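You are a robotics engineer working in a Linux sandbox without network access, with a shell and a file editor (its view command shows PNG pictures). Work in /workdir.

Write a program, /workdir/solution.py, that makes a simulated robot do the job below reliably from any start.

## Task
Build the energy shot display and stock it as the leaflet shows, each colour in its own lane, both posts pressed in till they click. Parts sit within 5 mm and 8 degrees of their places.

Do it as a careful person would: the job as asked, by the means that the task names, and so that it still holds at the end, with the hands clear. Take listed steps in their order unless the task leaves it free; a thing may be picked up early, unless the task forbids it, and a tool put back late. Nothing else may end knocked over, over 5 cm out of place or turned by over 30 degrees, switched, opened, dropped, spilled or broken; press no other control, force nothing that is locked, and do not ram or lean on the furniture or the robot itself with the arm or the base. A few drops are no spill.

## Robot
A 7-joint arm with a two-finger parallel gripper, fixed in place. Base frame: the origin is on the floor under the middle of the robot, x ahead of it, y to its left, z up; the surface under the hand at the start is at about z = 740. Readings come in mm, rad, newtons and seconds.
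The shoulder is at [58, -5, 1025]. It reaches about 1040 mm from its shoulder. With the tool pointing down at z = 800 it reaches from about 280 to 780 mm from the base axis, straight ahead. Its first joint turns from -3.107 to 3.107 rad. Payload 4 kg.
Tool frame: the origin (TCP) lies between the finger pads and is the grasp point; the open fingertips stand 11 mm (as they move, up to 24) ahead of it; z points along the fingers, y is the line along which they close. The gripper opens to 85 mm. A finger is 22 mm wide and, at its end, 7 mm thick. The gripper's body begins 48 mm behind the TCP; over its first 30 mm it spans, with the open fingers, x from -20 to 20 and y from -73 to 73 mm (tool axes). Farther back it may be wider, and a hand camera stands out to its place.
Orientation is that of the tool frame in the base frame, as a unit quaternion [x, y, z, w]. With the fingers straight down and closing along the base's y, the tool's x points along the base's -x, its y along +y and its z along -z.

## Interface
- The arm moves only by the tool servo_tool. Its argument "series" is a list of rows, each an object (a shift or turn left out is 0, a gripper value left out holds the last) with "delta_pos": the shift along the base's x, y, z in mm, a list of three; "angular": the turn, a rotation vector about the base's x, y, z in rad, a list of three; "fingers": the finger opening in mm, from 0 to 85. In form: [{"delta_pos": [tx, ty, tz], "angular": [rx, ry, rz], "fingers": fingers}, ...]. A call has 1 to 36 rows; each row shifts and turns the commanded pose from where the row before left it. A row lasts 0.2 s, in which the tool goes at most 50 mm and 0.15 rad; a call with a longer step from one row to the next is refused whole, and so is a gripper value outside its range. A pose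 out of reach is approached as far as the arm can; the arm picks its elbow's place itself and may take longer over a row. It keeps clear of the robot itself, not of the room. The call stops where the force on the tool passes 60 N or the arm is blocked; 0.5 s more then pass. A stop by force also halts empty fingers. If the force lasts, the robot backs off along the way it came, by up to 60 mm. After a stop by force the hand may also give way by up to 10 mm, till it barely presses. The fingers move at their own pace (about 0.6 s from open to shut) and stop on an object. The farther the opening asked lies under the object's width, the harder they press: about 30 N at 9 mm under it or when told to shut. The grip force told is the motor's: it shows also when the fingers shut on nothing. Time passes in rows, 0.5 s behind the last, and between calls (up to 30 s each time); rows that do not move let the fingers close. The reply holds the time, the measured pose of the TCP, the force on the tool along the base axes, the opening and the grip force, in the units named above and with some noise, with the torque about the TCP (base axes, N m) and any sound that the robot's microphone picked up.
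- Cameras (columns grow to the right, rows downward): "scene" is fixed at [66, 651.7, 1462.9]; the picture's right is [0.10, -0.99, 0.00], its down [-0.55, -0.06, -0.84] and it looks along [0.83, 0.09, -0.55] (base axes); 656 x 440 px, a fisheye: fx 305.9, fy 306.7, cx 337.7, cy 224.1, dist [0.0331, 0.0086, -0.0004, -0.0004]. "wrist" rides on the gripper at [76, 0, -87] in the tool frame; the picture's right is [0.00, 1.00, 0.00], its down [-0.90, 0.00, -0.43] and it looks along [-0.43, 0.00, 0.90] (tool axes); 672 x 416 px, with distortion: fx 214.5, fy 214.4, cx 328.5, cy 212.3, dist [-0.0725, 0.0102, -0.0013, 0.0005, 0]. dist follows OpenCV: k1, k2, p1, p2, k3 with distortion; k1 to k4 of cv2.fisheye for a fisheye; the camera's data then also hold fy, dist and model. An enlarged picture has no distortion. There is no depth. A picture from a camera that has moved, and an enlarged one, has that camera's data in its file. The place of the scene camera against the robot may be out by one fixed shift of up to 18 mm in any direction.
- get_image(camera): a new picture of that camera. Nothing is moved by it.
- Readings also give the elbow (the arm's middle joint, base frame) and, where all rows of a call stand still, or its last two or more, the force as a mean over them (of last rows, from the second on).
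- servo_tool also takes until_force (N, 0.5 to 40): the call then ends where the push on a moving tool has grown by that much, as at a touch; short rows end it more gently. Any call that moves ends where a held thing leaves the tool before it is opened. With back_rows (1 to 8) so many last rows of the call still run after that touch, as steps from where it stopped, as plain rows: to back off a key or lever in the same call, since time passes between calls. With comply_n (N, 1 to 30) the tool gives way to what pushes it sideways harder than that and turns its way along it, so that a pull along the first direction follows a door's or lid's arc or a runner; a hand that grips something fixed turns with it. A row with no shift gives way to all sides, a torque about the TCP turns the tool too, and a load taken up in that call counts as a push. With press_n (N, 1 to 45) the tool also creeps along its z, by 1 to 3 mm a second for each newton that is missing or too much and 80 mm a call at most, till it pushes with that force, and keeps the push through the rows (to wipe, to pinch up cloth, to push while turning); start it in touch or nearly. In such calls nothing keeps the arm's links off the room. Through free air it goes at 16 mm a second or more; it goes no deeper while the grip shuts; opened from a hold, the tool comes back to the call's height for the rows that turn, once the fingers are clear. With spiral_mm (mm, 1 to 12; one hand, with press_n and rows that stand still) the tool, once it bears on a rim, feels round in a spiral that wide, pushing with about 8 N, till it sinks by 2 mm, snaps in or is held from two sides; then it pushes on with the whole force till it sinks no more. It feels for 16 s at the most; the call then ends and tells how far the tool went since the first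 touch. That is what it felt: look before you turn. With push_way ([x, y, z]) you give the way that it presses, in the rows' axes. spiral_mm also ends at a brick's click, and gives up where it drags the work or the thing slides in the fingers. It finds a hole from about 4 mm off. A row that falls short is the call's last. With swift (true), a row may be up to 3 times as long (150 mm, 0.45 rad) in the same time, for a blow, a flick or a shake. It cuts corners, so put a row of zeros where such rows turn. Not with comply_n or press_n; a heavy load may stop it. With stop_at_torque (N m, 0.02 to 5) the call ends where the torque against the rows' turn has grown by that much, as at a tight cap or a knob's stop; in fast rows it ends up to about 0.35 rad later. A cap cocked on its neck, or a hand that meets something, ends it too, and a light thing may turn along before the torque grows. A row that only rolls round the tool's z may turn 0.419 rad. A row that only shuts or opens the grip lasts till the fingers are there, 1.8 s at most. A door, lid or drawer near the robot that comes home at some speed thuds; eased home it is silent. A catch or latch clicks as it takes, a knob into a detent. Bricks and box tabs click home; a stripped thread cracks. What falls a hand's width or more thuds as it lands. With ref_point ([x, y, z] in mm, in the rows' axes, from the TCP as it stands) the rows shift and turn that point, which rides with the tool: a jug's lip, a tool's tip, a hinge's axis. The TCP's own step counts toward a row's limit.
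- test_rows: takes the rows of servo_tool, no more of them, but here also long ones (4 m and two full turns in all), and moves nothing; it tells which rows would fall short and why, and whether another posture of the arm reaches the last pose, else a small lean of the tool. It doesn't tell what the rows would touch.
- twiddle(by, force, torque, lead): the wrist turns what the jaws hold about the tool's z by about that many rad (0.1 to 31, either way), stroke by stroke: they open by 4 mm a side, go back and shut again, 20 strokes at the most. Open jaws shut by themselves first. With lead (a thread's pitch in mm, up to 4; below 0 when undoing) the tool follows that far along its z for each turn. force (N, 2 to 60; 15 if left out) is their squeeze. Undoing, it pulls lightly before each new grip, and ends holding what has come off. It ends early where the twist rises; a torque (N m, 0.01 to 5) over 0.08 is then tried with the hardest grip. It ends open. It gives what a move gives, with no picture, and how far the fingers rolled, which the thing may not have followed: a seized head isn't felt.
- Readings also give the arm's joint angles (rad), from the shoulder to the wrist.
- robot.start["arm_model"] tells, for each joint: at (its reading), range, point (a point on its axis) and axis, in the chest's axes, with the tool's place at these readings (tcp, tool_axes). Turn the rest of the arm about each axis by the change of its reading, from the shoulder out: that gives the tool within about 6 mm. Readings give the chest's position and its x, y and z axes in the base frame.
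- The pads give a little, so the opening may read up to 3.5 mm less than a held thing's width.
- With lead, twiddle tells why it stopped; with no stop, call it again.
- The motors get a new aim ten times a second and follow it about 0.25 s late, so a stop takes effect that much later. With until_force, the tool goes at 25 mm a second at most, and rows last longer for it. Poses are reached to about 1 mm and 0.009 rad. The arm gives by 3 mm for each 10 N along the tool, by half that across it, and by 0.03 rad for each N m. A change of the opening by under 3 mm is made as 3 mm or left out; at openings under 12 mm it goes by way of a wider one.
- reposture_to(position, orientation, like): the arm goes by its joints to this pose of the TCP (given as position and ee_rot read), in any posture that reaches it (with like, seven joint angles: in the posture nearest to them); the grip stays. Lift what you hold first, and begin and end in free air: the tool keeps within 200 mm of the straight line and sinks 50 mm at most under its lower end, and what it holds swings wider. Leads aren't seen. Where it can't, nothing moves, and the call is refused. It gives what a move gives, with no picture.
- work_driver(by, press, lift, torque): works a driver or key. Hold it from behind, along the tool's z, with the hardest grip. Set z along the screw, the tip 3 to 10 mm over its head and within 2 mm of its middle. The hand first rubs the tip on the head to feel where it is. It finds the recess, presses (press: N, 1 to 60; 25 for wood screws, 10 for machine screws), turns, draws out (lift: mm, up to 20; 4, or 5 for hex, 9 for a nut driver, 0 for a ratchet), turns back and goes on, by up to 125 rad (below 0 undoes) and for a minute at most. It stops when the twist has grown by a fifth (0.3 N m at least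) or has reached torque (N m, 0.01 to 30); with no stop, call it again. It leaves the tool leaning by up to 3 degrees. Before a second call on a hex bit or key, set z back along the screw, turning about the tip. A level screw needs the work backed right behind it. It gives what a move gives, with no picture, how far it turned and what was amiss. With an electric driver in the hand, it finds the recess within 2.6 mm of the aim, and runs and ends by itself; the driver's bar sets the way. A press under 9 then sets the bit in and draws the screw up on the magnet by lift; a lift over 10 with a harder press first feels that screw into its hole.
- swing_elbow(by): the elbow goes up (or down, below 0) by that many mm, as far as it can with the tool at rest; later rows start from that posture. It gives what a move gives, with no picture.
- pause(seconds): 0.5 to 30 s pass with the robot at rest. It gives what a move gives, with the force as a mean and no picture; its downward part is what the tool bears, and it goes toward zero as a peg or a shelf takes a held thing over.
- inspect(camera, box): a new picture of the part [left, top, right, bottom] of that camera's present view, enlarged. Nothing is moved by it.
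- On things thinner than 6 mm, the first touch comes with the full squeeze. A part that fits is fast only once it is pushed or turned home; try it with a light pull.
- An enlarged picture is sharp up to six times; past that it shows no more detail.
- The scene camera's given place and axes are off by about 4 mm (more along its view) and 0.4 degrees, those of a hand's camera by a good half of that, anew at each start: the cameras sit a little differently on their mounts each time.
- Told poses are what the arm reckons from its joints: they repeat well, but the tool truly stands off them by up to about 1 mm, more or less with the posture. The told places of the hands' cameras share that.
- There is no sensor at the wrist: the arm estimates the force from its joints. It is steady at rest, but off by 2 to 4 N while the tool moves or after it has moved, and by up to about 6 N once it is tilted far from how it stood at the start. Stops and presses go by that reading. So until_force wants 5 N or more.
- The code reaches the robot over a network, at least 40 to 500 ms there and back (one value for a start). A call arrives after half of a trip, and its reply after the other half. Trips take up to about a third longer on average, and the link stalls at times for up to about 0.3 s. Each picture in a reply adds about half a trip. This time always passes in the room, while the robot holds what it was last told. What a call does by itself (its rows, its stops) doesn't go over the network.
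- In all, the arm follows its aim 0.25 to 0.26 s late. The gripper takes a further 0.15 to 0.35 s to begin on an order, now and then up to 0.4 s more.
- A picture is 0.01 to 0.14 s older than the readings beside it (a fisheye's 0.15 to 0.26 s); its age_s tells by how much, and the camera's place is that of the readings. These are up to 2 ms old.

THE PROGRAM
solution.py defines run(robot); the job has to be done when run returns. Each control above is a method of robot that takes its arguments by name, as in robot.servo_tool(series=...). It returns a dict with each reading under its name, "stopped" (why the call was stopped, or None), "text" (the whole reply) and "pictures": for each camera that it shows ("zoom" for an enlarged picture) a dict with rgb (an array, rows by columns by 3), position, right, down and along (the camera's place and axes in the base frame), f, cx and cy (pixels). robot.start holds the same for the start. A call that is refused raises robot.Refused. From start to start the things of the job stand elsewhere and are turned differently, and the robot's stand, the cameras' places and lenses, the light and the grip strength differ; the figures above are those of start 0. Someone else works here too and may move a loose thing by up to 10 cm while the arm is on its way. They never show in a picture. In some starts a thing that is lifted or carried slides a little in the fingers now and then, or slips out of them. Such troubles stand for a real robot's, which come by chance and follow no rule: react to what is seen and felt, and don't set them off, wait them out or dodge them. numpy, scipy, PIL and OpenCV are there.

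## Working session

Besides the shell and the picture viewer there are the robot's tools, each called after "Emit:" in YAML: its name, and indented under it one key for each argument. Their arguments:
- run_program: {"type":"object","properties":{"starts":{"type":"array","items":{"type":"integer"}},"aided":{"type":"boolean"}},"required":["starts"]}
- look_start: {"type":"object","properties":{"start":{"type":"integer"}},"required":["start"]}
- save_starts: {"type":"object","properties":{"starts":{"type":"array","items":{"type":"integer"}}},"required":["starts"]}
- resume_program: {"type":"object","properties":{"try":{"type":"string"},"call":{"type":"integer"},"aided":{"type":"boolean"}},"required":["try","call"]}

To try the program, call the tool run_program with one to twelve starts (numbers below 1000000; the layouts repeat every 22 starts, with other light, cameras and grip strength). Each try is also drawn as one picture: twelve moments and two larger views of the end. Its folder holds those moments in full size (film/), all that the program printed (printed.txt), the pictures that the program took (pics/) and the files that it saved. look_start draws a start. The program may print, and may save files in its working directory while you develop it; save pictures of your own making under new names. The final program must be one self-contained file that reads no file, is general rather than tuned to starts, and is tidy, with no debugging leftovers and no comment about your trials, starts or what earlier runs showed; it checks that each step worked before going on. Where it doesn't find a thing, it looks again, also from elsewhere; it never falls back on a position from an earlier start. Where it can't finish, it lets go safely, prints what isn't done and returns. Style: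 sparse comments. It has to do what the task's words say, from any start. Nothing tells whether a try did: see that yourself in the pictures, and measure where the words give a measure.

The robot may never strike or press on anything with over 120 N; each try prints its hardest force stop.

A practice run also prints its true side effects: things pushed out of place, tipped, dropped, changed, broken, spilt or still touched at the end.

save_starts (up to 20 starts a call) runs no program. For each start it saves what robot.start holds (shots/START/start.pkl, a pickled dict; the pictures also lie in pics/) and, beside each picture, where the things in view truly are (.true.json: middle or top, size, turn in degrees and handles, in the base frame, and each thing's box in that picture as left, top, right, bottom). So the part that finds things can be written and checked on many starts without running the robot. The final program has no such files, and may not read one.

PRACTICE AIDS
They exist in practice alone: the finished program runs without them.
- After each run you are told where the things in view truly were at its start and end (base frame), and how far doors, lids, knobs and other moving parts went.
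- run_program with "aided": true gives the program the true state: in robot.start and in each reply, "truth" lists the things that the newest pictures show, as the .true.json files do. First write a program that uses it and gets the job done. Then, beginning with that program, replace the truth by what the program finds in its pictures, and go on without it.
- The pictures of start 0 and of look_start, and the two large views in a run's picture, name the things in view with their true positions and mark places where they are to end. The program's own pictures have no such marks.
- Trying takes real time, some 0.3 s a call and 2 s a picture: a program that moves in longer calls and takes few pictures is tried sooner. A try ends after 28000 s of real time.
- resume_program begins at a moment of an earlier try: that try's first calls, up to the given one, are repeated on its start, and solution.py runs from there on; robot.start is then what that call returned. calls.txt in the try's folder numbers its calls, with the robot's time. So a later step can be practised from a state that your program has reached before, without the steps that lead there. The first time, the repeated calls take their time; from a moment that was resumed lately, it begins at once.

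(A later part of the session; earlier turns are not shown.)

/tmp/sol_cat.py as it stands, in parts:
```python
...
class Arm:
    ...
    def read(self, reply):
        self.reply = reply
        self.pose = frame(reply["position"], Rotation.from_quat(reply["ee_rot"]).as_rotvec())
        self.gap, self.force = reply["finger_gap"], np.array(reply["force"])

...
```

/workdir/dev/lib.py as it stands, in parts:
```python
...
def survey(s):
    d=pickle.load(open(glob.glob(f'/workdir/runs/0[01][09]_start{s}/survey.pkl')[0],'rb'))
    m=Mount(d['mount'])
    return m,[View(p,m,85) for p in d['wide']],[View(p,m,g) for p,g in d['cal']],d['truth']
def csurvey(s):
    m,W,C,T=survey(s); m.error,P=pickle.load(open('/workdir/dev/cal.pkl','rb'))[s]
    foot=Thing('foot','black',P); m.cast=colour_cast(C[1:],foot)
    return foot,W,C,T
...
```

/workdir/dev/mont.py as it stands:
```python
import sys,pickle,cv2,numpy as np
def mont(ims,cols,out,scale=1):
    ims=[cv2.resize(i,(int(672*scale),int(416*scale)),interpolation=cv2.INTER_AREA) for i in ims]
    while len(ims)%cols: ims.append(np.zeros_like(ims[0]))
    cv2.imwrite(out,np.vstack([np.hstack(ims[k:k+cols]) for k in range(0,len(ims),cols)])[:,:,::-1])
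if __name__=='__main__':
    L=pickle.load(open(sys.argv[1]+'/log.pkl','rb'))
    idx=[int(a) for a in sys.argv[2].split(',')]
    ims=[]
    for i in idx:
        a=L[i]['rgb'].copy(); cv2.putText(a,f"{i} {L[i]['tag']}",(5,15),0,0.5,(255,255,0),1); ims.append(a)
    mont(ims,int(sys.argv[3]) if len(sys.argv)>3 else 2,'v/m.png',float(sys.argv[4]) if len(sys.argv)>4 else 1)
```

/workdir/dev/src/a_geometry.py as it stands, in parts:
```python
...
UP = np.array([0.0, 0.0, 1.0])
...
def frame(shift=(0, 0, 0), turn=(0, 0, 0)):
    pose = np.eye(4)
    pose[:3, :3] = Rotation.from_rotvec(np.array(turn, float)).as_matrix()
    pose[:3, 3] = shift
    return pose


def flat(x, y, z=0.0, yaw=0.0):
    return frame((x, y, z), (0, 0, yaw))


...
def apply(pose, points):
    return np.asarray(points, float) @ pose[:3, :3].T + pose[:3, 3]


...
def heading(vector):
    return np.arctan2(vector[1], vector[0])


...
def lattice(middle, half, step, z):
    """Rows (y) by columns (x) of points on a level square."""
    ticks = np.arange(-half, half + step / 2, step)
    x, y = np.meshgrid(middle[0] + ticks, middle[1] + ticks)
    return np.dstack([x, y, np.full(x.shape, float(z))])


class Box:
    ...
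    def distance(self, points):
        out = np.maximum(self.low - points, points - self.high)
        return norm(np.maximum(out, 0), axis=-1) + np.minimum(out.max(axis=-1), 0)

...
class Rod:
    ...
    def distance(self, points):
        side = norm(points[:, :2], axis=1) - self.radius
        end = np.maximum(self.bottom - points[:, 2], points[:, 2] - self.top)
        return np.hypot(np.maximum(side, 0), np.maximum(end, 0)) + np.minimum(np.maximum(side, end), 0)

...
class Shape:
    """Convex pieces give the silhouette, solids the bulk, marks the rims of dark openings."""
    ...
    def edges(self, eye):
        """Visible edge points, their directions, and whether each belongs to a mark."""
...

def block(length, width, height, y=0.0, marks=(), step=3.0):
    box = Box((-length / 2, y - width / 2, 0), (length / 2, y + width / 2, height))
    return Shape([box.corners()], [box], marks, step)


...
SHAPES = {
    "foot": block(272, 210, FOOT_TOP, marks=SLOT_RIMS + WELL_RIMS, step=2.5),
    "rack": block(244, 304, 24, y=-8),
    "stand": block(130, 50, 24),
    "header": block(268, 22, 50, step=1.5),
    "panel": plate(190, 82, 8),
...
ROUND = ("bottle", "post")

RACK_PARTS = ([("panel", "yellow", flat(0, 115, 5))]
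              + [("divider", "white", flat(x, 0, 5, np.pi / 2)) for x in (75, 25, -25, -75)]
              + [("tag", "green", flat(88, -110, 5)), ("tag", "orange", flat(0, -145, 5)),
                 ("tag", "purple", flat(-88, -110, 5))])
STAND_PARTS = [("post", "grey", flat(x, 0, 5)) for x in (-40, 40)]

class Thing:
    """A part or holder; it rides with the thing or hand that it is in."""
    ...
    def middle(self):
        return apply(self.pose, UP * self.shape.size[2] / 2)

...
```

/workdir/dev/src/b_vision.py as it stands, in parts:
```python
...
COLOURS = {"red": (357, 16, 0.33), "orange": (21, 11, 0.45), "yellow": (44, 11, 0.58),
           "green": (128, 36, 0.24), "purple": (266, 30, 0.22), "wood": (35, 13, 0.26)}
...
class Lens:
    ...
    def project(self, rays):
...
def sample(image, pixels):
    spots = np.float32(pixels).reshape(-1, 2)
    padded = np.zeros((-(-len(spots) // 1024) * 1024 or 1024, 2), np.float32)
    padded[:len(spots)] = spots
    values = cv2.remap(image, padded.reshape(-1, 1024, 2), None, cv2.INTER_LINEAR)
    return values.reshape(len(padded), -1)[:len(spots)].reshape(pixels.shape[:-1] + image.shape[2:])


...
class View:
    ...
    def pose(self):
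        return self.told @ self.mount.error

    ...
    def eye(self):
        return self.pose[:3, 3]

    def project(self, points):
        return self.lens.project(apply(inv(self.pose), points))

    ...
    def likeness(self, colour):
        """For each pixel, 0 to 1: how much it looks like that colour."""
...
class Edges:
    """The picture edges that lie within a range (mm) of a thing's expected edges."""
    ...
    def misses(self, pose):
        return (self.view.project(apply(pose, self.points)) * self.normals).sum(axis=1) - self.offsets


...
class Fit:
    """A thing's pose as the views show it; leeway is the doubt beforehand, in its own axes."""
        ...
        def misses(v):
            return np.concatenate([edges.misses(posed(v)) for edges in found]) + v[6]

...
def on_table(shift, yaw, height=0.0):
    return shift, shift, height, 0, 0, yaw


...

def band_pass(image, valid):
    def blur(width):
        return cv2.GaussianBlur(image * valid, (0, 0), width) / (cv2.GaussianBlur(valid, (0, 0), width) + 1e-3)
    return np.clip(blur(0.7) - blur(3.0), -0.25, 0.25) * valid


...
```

View /workdir/v/m.png

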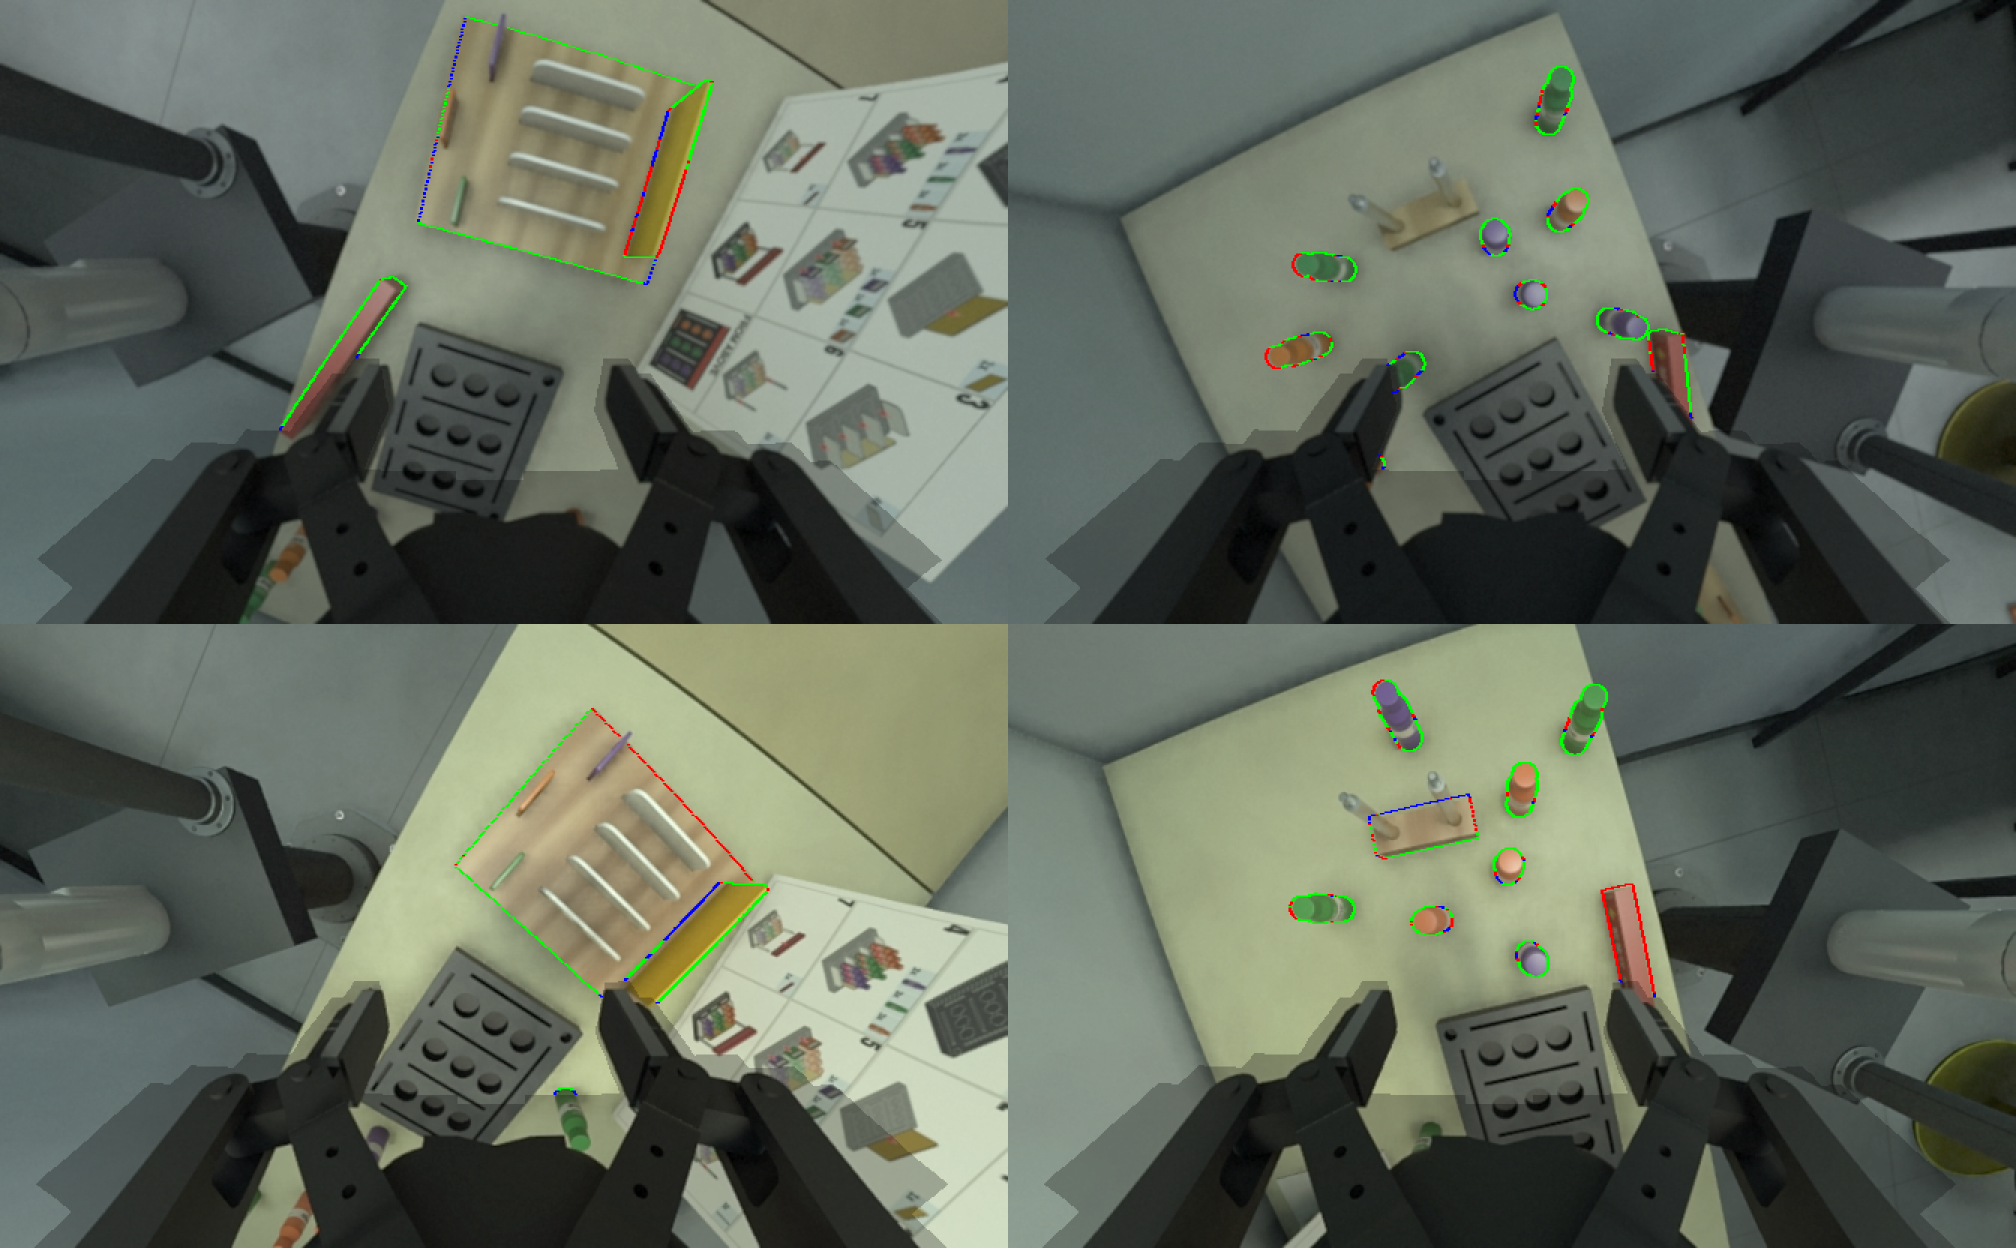

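```bash
cd /workdir/dev && cp src/b_vision.py /workdir/dev/old_b_vision.txt && python3 - <<'EOF'
s=open('src/b_vision.py').read()
i=s.index('def band_pass')
s=s[:i]+'''def edge_field(image, valid):
    """At each cell, the doubled angle of the edge there as a vector of length 0 to 1."""
    shade = np.log(cv2.GaussianBlur(image, (0, 0), 0.6) + 12)
    shade += 2 * (shade - shade.mean(axis=2, keepdims=True))
    slope = cv2.Sobel(shade, -1, 1, 0) + 1j * cv2.Sobel(shade, -1, 0, 1)
    field = (slope ** 2).sum(axis=2) * cv2.erode(valid, np.ones((5, 5)))
    field /= cv2.dilate(np.abs(field), np.ones((3, 3))) + 0.15
    return np.dstack([field.real, field.imag])


def plan_view(views, colour, rim_level, body_level):
    """The edges at one level and the colour at another, averaged over the views."""
    total, seen = 0, 0
    for view in views:
        pixels = view.project(rim_level)
        valid = np.float32(sample(view.free, pixels) > 0.99)
        like = sample(view.likeness(colour), view.project(body_level)) if colour in COLOURS else 0
        total, seen = total + np.dstack([edge_field(sample(view.rgb, pixels), valid), like * valid]), seen + valid
    total /= np.maximum(seen, min(len(views), 1.5))[..., None]
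    total[..., 2] **= 2
    return np.float32(total)


def matches(views, thing, rest, middle, half, others, step=3.0):
    """Scores and poses, best first, for a thing that rests that way somewhere about the middle."""
    rim, ways, _ = thing.shape.edges(apply(inv(rest), rest[:3, 3] + 2000 * UP))
    rim, ways, corners = apply(rest, rim), ways @ rest[:3, :3].T, apply(rest, thing.shape.corners)
    centre = (rim.min(axis=0) + rim.max(axis=0)) / 2
    cells = int(norm(rim - centre, axis=1).max() / step) + 7
    ground, body = (lattice(middle, half + cells * step, step, z)
                    for z in (np.median(rim[:, 2]), corners[:, 2].max() - 0.3 * np.ptp(corners[:, 2])))
    image = plan_view(views, thing.colour, ground, body)
    places = body[cells:-cells, cells:-cells].reshape(-1, 3)
    best, turns = np.zeros(len(places)), np.zeros(len(places))
    upright = rest[2, 2] > 0.9
    for yaw in [0] if upright and thing.kind in ROUND else np.arange(0, 2 * np.pi, 2 / cells):
        if upright and thing.kind != "foot" and yaw > np.pi:
            break
        spots = np.int32(np.round(apply(flat(0, 0, 0, yaw), rim - centre)[:, :2] / step)) + cells
        normals = -(np.exp(1j * yaw) * (ways[:, 0] + 1j * ways[:, 1])) ** 2 / len(rim)
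        pattern, inside = np.zeros((2 * cells + 1,) * 2, complex), np.zeros((2 * cells + 1,) * 2)
        np.add.at(pattern, (spots[:, 1], spots[:, 0]), normals)
        cv2.fillConvexPoly(inside, cv2.convexHull(spots), 1)
        around = cv2.dilate(inside, np.ones((11, 11))) - inside
        layers = [pattern.real, pattern.imag, 0.6 * inside / inside.sum() - 0.4 * around / around.sum()]
        score = cv2.matchTemplate(image, np.float32(np.dstack(layers)), cv2.TM_CCORR).ravel()
        turns[score > best], best = yaw, np.maximum(score, best)
    for other in others:
        best[other.distance(places) < 2] = 0
    while best.max() > 0.1:
        i = best.argmax()
        yield best[i], flat(*places[i, :2], 0, turns[i]) @ flat(*-centre[:2]) @ rest
        best[norm(places - places[i], axis=1) < 28] = 0


def find(views, thing, rests, middle, half, others, count=1):
    """Fits for up to so many things of that kind and colour, none of them inside another thing."""
    fits, found = [], []
    taken = [other for other in others if thing not in (other, other.holder)]
    for rest in rests:
        for score, guess in islice(matches(views, thing, rest, middle, half, taken), count + 3):
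            fit = Fit(views, thing, taken, on_table(6, 0.06), (6, 4, 2.5, 2), guess)
            fit.score = (fit.support + score) / 2
            fits.append(fit)
    for fit in sorted(fits, key=lambda fit: -fit.score):
        twin = Thing(thing.kind, thing.colour, fit.pose)
        if len(found) < count and fit.score > 0.2 and all(t.distance(twin.middle[None]) > 2 for t in taken):
            found.append(fit)
            taken.append(twin)
    return found
'''
open('src/b_vision.py','w').write(s)
EOF
cat > t_det.py <<'EOF'
from lib import *
ims=[];out={}
for s in range(22,42):
    foot,W,C,T=csurvey(s); z=foot.pose[2,3]; t=time.time(); line=''; things=[foot]; fits=[]
    for kind,col,n,dz in (('rack','wood',1,0),('header','red',1,0),('bottle','orange',3,0),('bottle','green',3,0),('bottle','purple',3,0),('stand','wood',1,0)):
        th=Thing(kind,col,np.eye(4))
        line+=' | '+col[:3]
        for i,f in enumerate(find(W,th,[flat(0,0,z+dz)],foot.pose[:3,3],620,things,n+1)):
            tr=[norm(np.array(t['centre'][:2])-f.pose[:2,3]) for t in T if kind in t['name'] and (col in t['name'] or kind!='bottle')]
            line+=' %d/%d%s'%(100*f.score,100*f.support,'' if not tr else '*' if min(tr)<2 else '(%d)'%min(tr))
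            if i<n: things.append(Thing(kind,col,f.pose)); fits.append(f)
        if kind=='rack':
            rack=things[-1]; parts=[Thing(k,co,l,rack) for k,co,l in RACK_PARTS]; things+=parts; c=[]
            for P in (rack.pose,rack.pose@flat(0,0,0,np.pi)@flat(0,16)):
                rack.pose=P
                c.append((np.mean([Fit(W,p,things,on_table(3,0.02),(4,2)).support for p in parts]),P))
            c.sort(key=lambda a:-a[0]); rack.pose=c[0][1]; line+=' flip %d %d'%(100*c[0][0],100*c[1][0])
            line+=str(np.mean([apply(inv(rack.pose),t['centre']) for t in T if 'divider' in t['name']],0)[:2].round(1))
    print(s,line,round(time.time()-t))
    out[s]=[(t.kind,t.colour,t.pose) for t in things]
pickle.dump(out,open('things.pkl','wb'))
EOF
python3 t_det.py
```

```text
22  | woo 75/61 flip 87 39[-1.3  1.5] | red 106/89* | ora 83/79* 73/79* 68/68* 53/46(296) | gre 82/79* 81/78* 63/78* 53/46(187) | pur 84/72 76/61 61/59 26/16 | woo 73/51 28/16 13
23  | woo 87/80 flip 71 26[0.3 2.4] | red 103/86* | ora 85/77* 82/75* 67/71* 52/49(89) | gre 88/80* 86/74* 84/81* 47/50(192) | pur 83/80 82/82 81/76 24/20 | woo 77/75 25/14 12
24  | woo 65/58 flip 77 36[-0.2  1.3] | red 100/76* | ora 82/76* 79/74* 74/70* 46/43(120) | gre 80/71* 78/70* 75/67* 43/46(178) | pur 75/68 73/65 70/68 35/25 | woo 54/52 30/24 13
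25  | woo 43/34 flip 87 40[1.4 0.8] | red 86/74(2) | ora 75/75(2) 73/75(3) 71/72(2) 53/48(111) | gre 88/84(2) 83/73(2) 81/80(3) 53/48(186) | pur 72/63 69/66 66/65 26/29 | woo 45/45 32/27 13
26  | woo 75/67 flip 89 40[-0.6  1.2] | red 103/92* | ora 87/84* 79/73* 78/77* 58/52(127) | gre 82/84* 82/78* 73/58* 58/52(120) | pur 92/83 77/64 48/48 25/25 | woo 85/76 31/18 12
27  | woo 63/53 flip 87 39[-1.8  2.3] | red 109/94* | ora 83/78* 83/81* 75/76* 55/56(161) | gre 83/76* 82/83* 78/76* 55/56(97) | pur 91/89 85/85 69/72 | woo 74/61 33/28 12
28  | woo 77/71 flip 82 40[-1.   3.1] | red 92/84* | ora 90/90* 87/82* 79/73* 51/55(203) | gre 93/89* 89/88* 85/84* 50/55(58) | pur 81/80* 71/67* 69/73(131) 26/21(329) | woo 79/73 35/35 12
29  | woo 80/69 flip 89 42[-1.6 -1.1] | red 103/92* | ora 80/76* 78/79* 64/57* 56/55(120) | gre 91/89* 84/85* 83/77* 51/51(72) | pur 88/80(314) 86/81(235) 82/81* 30/23(26) | woo 84/73 36/25 12
30  | woo 73/65 flip 86 37[-1.3  1.4] | red 98/78* | ora 93/85* 85/79* 82/84* 54/52(99) | gre 86/87* 84/81* 82/68* 54/52(117) | pur 81/80 70/69 70/73 23/21 | woo 80/74 27/6 13
31  | woo 70/62 flip 90 40[-1.6  2.5] | red 99/79* | ora 92/83* 84/78* 77/74* 55/49(113) | gre 89/88* 88/83* 87/87* 55/49(262) | pur 82/77 80/82 76/78 27/27 | woo 80/76 39/31 15
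32  | woo 70/60 45/26 flip 83 42[-0.6 -1.6] | red 81/74* | ora 86/81* 86/86* 83/80* 53/48(168) | gre 87/83* 85/78* 81/76* 53/48(71) | pur 81/71 74/75 65/63 22/19 | woo 81/64 41/32 15
33  | woo 74/65 flip 87 40[0.2 0.1] | red 107/94* | ora 88/86* 88/79* 86/82* 55/53(76) | gre 91/85* 85/86* 82/77* 47/49(183) | pur 80/80 79/72 54/67 26/27 | woo 89/83 36/28 15
34  | woo 70/59 flip 89 40[-0.9  1.4] | red 97/82* | ora 85/80* 85/84* 84/80* 52/52(93) | gre 86/81* 84/81* 83/76* 48/51(130) | pur 84/84 77/73 75/75 31/30 | woo 83/76 31/24 14
35  | woo 74/66 flip 91 40[-1.2 -0.9] | red 105/93* | ora 89/85* 87/86* 84/79* 58/53(133) | gre 97/87* 88/91* 84/72* 51/48(68) | pur 87/82 80/79 76/78 31/26 | woo 78/68 53/39 14
36  | woo 69/62 flip 90 42[-1.6 -0.7] | red 98/85* | ora 87/84(2) 84/76* 75/74* 56/52(214) | gre 91/81* 88/85* 83/83* 56/52(83) | pur 89/81 74/66 71/65 24/23 | woo 76/73 27/19 14
37  | woo 86/74 flip 83 38[-1.4  2.9] | red 105/91* | ora 88/88* 86/78* 79/76* 49/49(130) | gre 87/78* 84/86* 81/80* 47/51(136) | pur 81/81 81/78 78/81 35/22 | woo 79/72 37/32 13
38  | woo 71/64 flip 90 38[-1.2 -0.1] | red 110/97* | ora 86/85* 85/85* 78/79* 51/55(97) | gre 85/89* 83/77* 81/76* 51/55(117) | pur 85/78 84/81 83/79 24/24 | woo 81/79 26/4 13
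39  | woo 75/64 flip 88 37[-1.   2.1] | red 104/93* | ora 85/84* 83/77* 79/78* 53/53(79) | gre 93/86* 85/86* 81/84* 50/50(204) | pur 77/69 69/69 66/62 26/28 | woo 82/75 33/26 13
40  | woo 80/72 flip 76 36[-0.  -0.4] | red 98/78* | ora 81/76* 81/78* 70/71* 49/52(193) | gre 88/86* 85/76* 83/81* 45/48(205) | pur 78/80 78/74 77/74 30/24 | woo 68/63 32/30 13
41  | woo 77/67 flip 88 36[-1.2  2.8] | red 98/81* | ora 83/82* 82/76* 80/82* 53/56(94) | gre 92/92* 82/86* 80/73* 49/48(95) | pur 86/86 82/74 80/79 24/14 | woo 76/60 29/11 14
```

```bash
cd /workdir/dev && cat > t_dims.py <<'EOF'
from lib import *
from scipy.optimize import least_squares
TH=pickle.load(open('things.pkl','rb'))
def run(kind,dims):
  for it in range(3):
    lo,hi=np.array([dims[0],dims[2],0]),np.array([dims[1],dims[3],dims[4]])
    b=Box(lo,hi); SHAPES[kind]=Shape([b.corners()],[b],(),3)
    E=[]
    for s in range(22,42):
        if s==25: continue
        foot,W,C,T=csurvey(s); things=[Thing(*a) for a in TH[s]]
        th=[t for t in things if t.kind==kind][0]
        if kind=='rack':
            tr=[np.array(t['centre']) for t in T if any(k in t['name'] for k in('divider','panel','tag'))]
            L=np.array([l[:3,3] for k,c,l in RACK_PARTS]); w=apply(th.pose,L)
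            tr=np.array([min(tr,key=lambda p:norm(p[:2]-q[:2])) for q in w])
            r=least_squares(lambda v:(apply(th.pose@flat(v[0],v[1],0,v[2]),L)-tr)[:,:2].ravel(),[0,0,0]); th.pose=th.pose@flat(r.x[0],r.x[1],0,r.x[2])
            LL.append(apply(inv(th.pose),tr)[:,:2])
        else: th.pose=Fit(W+C,th,things,on_table(4,0.05),(5,3,2)).pose
        for v in W[1:]+C[1:]:
            e=Edges(v,th,th.pose,[t for t in things if t is not th],(7,4,2.5)[it]); e.frac=(e.points-lo)/(hi-lo); E.append((e,th.pose))
    def res(d):
        out=[]
        for e,P in E:
            e.points=np.array([d[0],d[2],0])+e.frac*np.array([d[1]-d[0],d[3]-d[2],d[4]]); out.append(e.misses(P)*e.trust)
        return np.concatenate(out)
    r=least_squares(res,dims,loss='cauchy',f_scale=0.5); dims=r.x; print(kind,dims,np.median(np.abs(r.fun)))
LL=[]
run('rack',[-122,122,-160,144,24]); print(np.mean(LL,0).T,np.std(LL,0).T)
run('stand',[-65,65,-25,25,24])
EOF
python3 t_dims.py
```

```text
rack [-124.09  123.6  -162.02  141.68   19.61] 0.30975913379491493
rack [-124.09  123.61 -162.03  141.56   19.6 ] 0.2871513920351134
rack [-124.08  123.61 -162.02  141.53   19.62] 0.28196146982514847
[[   0.02   75.05   24.92  -24.97  -75.01   88.01    0.06  -88.08]
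 [ 114.99   -0.03    0.06   -0.02   -0.02 -109.97 -145.06 -109.96]] [[0.21 0.27 0.25 0.24 0.25 0.22 0.23 0.25]
 [0.26 0.23 0.25 0.3  0.23 0.23 0.24 0.25]]
stand [-64.18  63.98 -21.58  22.84  23.87] 0.36462341641166063
stand [-64.13  63.9  -21.13  22.68  24.51] 0.22561919705623268
stand [-64.11  63.86 -20.95  22.63  24.83] 0.21167674946632964
```

```bash
cd /workdir/dev && python3 - <<'EOF'
s=open('src/a_geometry.py').read()
s=s.replace('"rack": block(244, 304, 24, y=-8)','"rack": block(248, 303.5, 20)').replace('block(130, 50, 24)','block(128, 44, 25)')
s=s.replace('''def block(length, width, height, y=0.0, marks=(), step=3.0):
    box = Box((-length / 2, y - width / 2, 0), (length / 2, y + width / 2, height))''','''def block(length, width, height, marks=(), step=3.0):
    box = Box((-length / 2, -width / 2, 0), (length / 2, width / 2, height))''')
i=s.index('RACK_PARTS = ('); j=s.index('STAND_PARTS')
s=s[:i]+'''RACK_PARTS = ([("panel", "yellow", flat(0, 125.2, 5))]
              + [("divider", "white", flat(x, 10.2, 5, np.pi / 2)) for x in (75, 25, -25, -75)]
              + [("tag", "green", flat(88, -99.8, 5)), ("tag", "orange", flat(0, -134.8, 5)),
                 ("tag", "purple", flat(-88, -99.8, 5))])
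'''+s[j:]
open('src/a_geometry.py','w').write(s)
from lib import *
ims=[]
for s in (25,28):
    foot,W,C,T=csurvey(s)
    ims+=[W[1].rgb,W[2].rgb]
mont([np.uint8(i) for i in ims],2,'/workdir/v/m.png',1.5)
EOF
```

```text
(no output)
```

View /workdir/v/m.png

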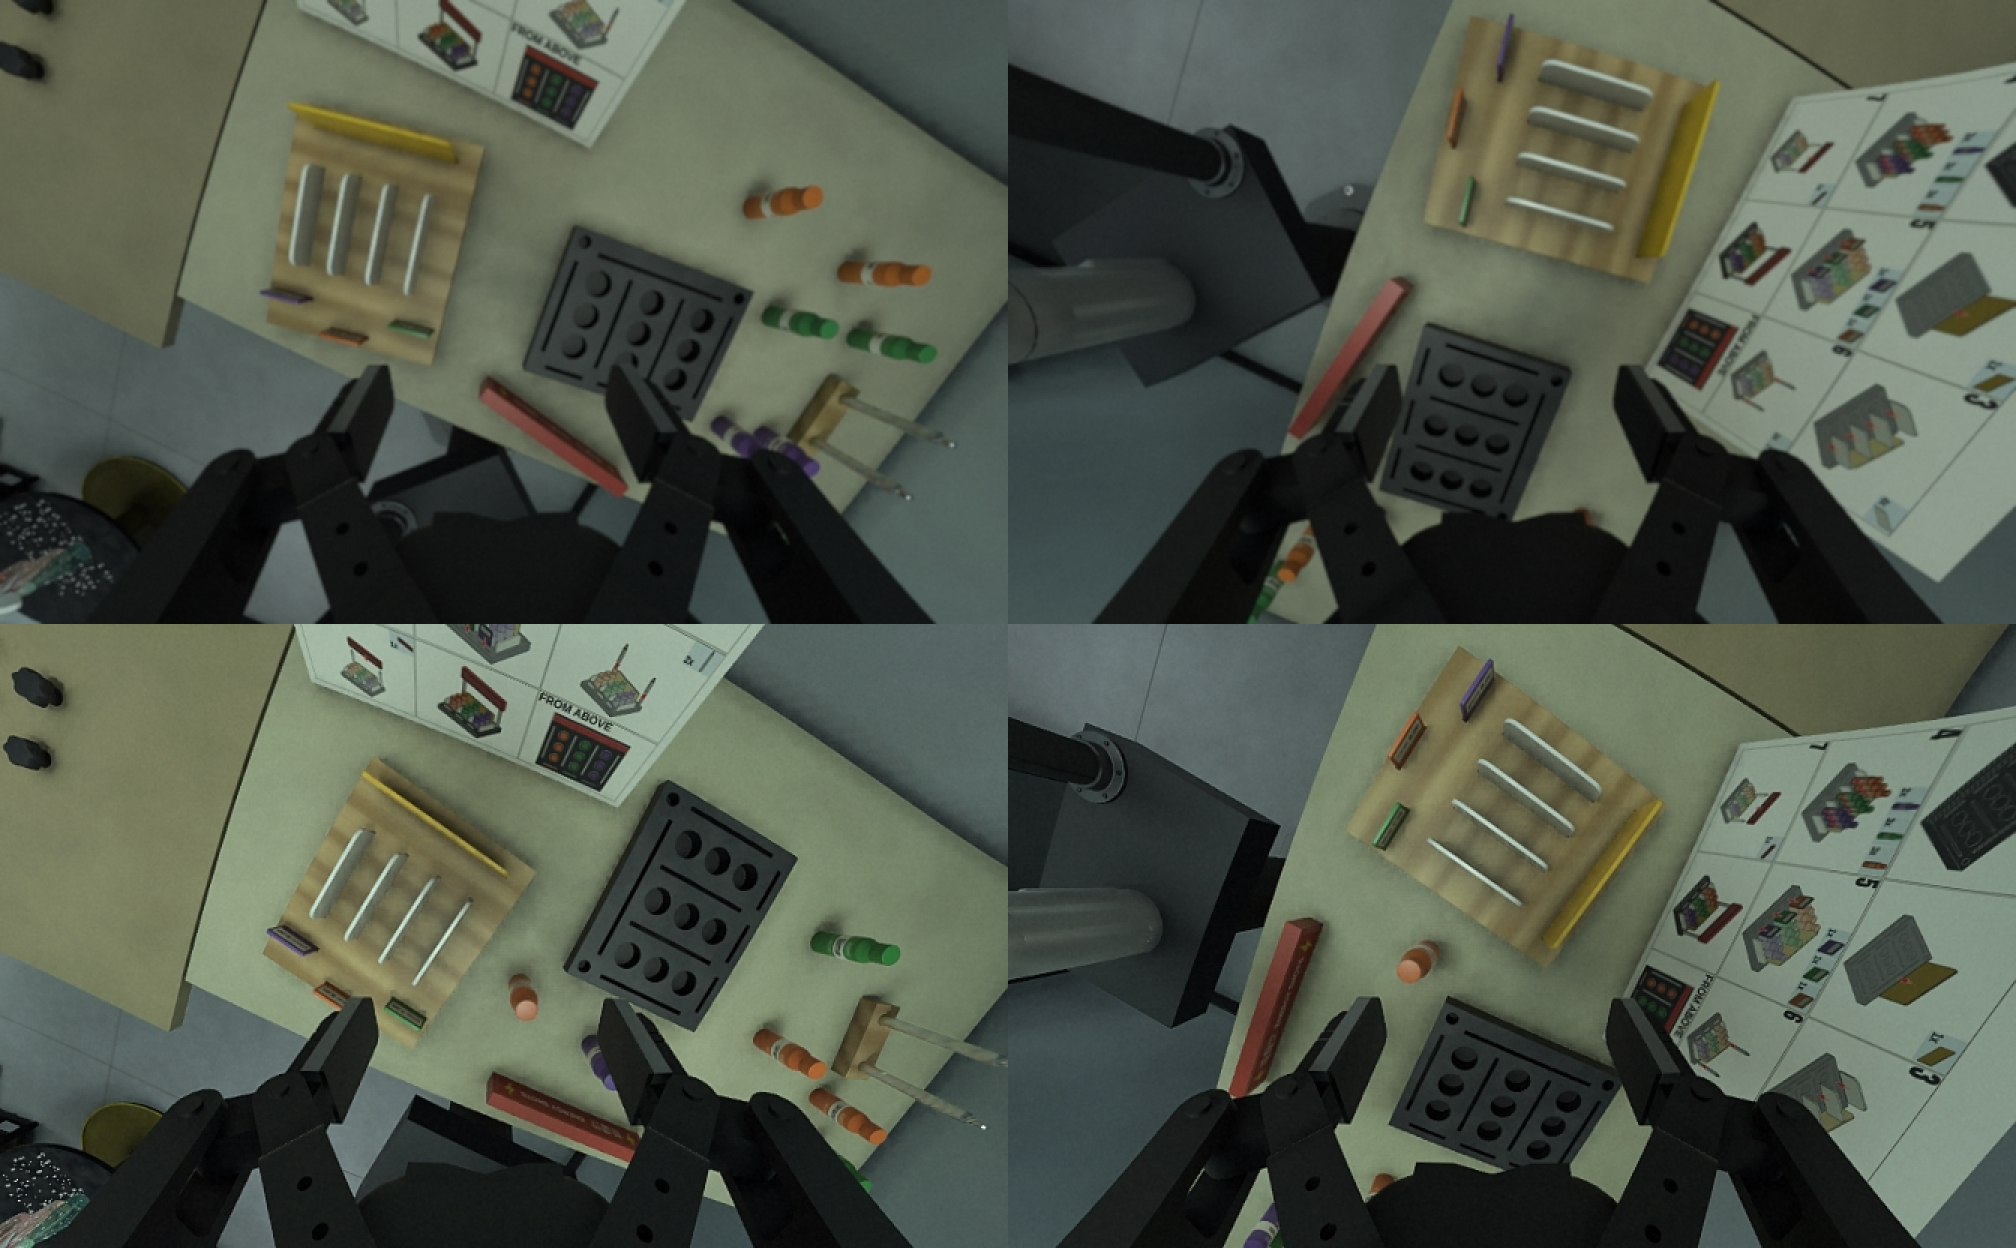

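```bash
cd /workdir/dev && cat >> lib.py <<'EOF'
def tri(views,pix,x0=(500,300,800)):
    from scipy.optimize import least_squares
    r=least_squares(lambda p:np.concatenate([v.project(p)-q for v,q in zip(views,pix)]),x0); return r.x,np.abs(r.fun).max()
def onplane(view,pix,P):
    from scipy.optimize import least_squares
    r=least_squares(lambda p:view.project(apply(P,(p[0],p[1],0)))-pix,(0,0)); return r.x
EOF
python3 - <<'EOF'
from lib import *
foot,W,C,T=csurvey(25); z=foot.pose[2,3]
def A(u,v): return np.array([u%1008,v%624])/1.5-0.17
pts={}
for n,a,b in (('BL',(297,26),(1791,96)),('BR',(589,148),(1640,370)),('grid',(512,22),(1716,297)),('grid2',(625,80),(1684,402))):
    p,e=tri(W[1:3],[A(*a),A(*b)]); print(n,p-(0,0,z),e); pts[n]=p
yaw=heading(pts['BR']-pts['BL']); print(norm(pts['BR']-pts['BL']),np.degrees(yaw))
for lean in (40,45,50,55,60):
    P=flat(*pts['BL'],yaw)@frame(turn=(np.radians(lean),0,0))
    print(lean,onplane(W[2],A(1940,581),P),onplane(W[2],A(2015,62),P),onplane(W[1],A(686,0),P))
foot,W,C,T=csurvey(28); z=foot.pose[2,3]
for n,a,b in (('BL',(312,682),(1740,744)),):
    p,e=tri(W[1:3],[A(*a),A(*b)]); print(n,p-(0,0,z),e)
print(onplane(W[1],A(618,808),flat(*p)))
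EOF
```

```text
BL [187.63 811.23  88.94] 2.3965701666114967
BR [471.69 590.47 -42.66] 2.03564567521488
grid [ 673.49 1173.05 -742.3 ] 3.7965085801116345
grid2 [586.02 665.77 -90.13] 0.6611300306921635
383.07266966956655 -37.853917509873135
40 [407.85 238.17] [-14.73 137.84] [376.97  93.2 ]
45 [399.66 229.4 ] [ -7.98 135.42] [374.72  93.54]
50 [392.  222.9] [ -1.42 134.08] [372.43  94.61]
55 [384.71 218.36] [  5.06 133.77] [370.06  96.44]
60 [377.66 215.62] [ 11.56 134.49] [367.59  99.12]
BL [654.57 606.39   8.31] 0.5109013838629437
[  62.89 -412.66]
```

```bash
cd /workdir/dev && python3 - <<'EOF'
from lib import *
foot,W,C,T=csurvey(25); z=foot.pose[2,3]
def A(u,v): return np.array([u%1008,v%624])/1.5-0.17
G=flat(400,400,z+2)
BL=apply(G,[*onplane(W[2],A(1791,96),G),0]); BR=apply(G,[*onplane(W[1],A(589,148),G),0]); print(BL,BR,apply(G,[*onplane(W[1],A(297,26),G),0]),norm(BR-BL))
yaw=heading(BR-BL); print(np.degrees(yaw))
for lean in (45,50,55,60,65,70):
    P=flat(*BL,yaw)@frame(turn=(np.radians(lean),0,0))
    print(lean,onplane(W[2],A(1940,581),P),onplane(W[2],A(2015,62),P),onplane(W[1],A(686,0),P))
P=flat(*BL,yaw)@frame(turn=(np.radians(55),0,0))
g=apply(P,lattice((210,170),250,1,0))[::-1]
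cv2.imwrite('/workdir/v/m.png',np.hstack([sample(v.rgb,v.project(g)) for v in W[:4]])[:,:,::-1])
EOF
```

```text
[178.56 900.28 732.35] [457.03 577.89 732.35] [169.13 880.75 732.35] 426.0082074002565
-49.18132484778425
45 [441.68 325.8 ] [-31.58 165.76] [434.34 167.32]
50 [436.52 315.9 ] [-20.33 165.3 ] [432.26 168.76]
55 [431.63 308.86] [ -9.06 166.1 ] [430.13 171.54]
60 [426.91 304.4 ] [  2.41 168.19] [427.91 175.78]
65 [422.3  302.33] [ 14.27 171.66] [425.56 181.64]
70 [417.71 302.58] [ 26.72 176.65] [423.03 189.41][ WARN:0@0.474] global loadsave.cpp:1063 imwrite_ Unsupported depth image for selected encoder is fallbacked to CV_8U.
```

View /workdir/v/m.png

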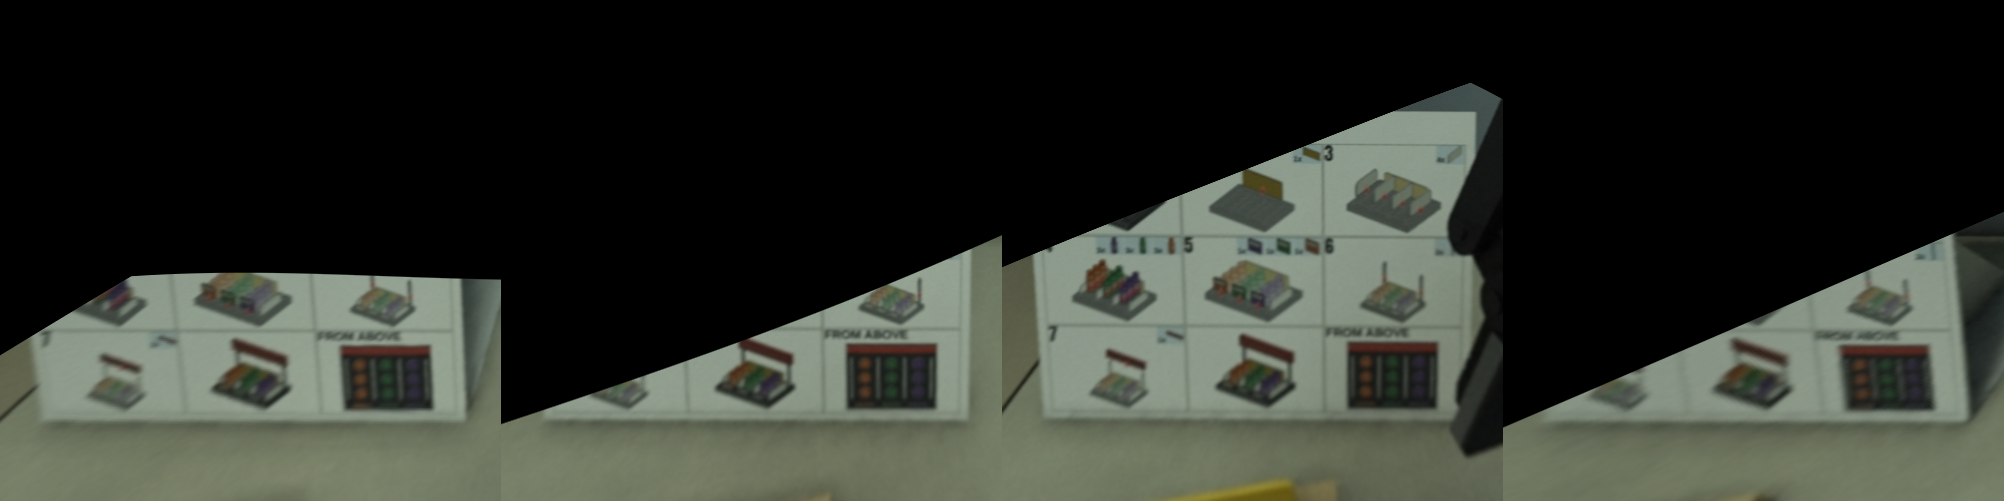

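```bash
cd /workdir && ls runs/009_start22 runs/009_start22/pics && cat runs/009_start22/calls.txt | head -30 && df -h . | tail -1 && du -sh runs && python3 - <<'EOF'
import pickle,cv2,numpy as np,glob
d=pickle.load(open('runs/009_start22/survey.pkl','rb'))
for f in sorted(glob.glob('runs/009_start22/pics/*.png')):
    a=cv2.imread(f)[:,:,::-1]
    print(f,[i for i,p in enumerate(d['wide']+[c[0] for c in d['cal']]) if p['rgb'].shape==a.shape and (p['rgb']==a).all()])
s=pickle.load(open('shots/0/start.pkl','rb'))
print([ (j['range']) for j in s['arm_model']['joints']] if 'joints' in s['arm_model'] else s['arm_model'])
print(s.keys())
EOF
```

```text
runs/009_start22:
calls.txt
film
film.png
pics
printed.txt
solution.py
survey.pkl

runs/009_start22/pics:
000_scene.json
000_scene.png
000_wrist.json
000_wrist.png
003_wrist.json
003_wrist.png
005_wrist.json
005_wrist.png
008_wrist.json
008_wrist.png
011_wrist.json
011_wrist.png
013_wrist.json
013_wrist.png
015_zoom.json
015_zoom.png
017_zoom.json
017_zoom.png
020_zoom.json
020_zoom.png
023_zoom.json
023_zoom.png
1 8.1 s servo_tool
2 8.6 s get_image
3 11.5 s servo_tool
4 12.0 s get_image
5 16.5 s servo_tool
6 17.0 s get_image
7 23.1 s servo_tool
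8 23.5 s get_image
9 28.0 s servo_tool
10 28.6 s get_image
11 29.2 s inspect
12 32.6 s servo_tool
13 33.0 s inspect
14 38.6 s servo_tool
15 39.0 s inspect
16 44.7 s servo_tool
17 45.2 s inspect
/dev/vda        252G  1.9G   80G   3% /
434M	runs
runs/009_start22/pics/000_scene.png []
runs/009_start22/pics/000_wrist.png []
runs/009_start22/pics/003_wrist.png [0]
runs/009_start22/pics/005_wrist.png [1]
runs/009_start22/pics/008_wrist.png [2]
runs/009_start22/pics/011_wrist.png [3]
runs/009_start22/pics/013_wrist.png [4]
runs/009_start22/pics/015_zoom.png [5]
runs/009_start22/pics/017_zoom.png [6]
runs/009_start22/pics/020_zoom.png [7]
runs/009_start22/pics/023_zoom.png [8]
{'at': [-0.37996, 0.61575, -0.92939, 1.38649, 0.49201, 1.37741, 2.5892], 'range': [[-3.05433, 3.05433], [-2.19911, 2.19911], [-3.05433, 3.05433], [0.03491, 2.53073], [-3.05433, 3.05433], [-2.04204, 2.04204], [-3.05433, 3.05433]], 'point': [[60.0, 0.0, -128.4], [58.0, -5.0, 0.0], [168.5, -56.0, 171.7], [278.9, -95.9, 346.4], [450.7, 16.3, 309.7], [539.2, 71.0, 289.6], [539.5, 71.1, 122.1]], 'axis': [[0.0, 0.0, 1.0], [0.3708, 0.9287, 0.0], [-0.5364, 0.2142, -0.8163], [-0.3856, 0.7982, 0.4628], [-0.8363, -0.5142, 0.1902], [-0.524, 0.8517, -0.0011], [-0.0023, -0.0001, 1.0]], 'slides': [False, False, False, False, False, False, False], 'tcp': [539.8, 71.1, -19.9], 'tool_axes': [[-1.0, 0.0008, -0.0023], [0.0008, 1.0, 0.0001], [0.0023, 0.0001, -1.0]]}
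dict_keys(['stopped', 'text', 'clock', 'position', 'ee_rot', 'force', 'moment', 'finger_gap', 'finger_force', 'joint angles', 'elbow', 'chest position', 'chest axes', 'pictures', 'arm_model'])
```

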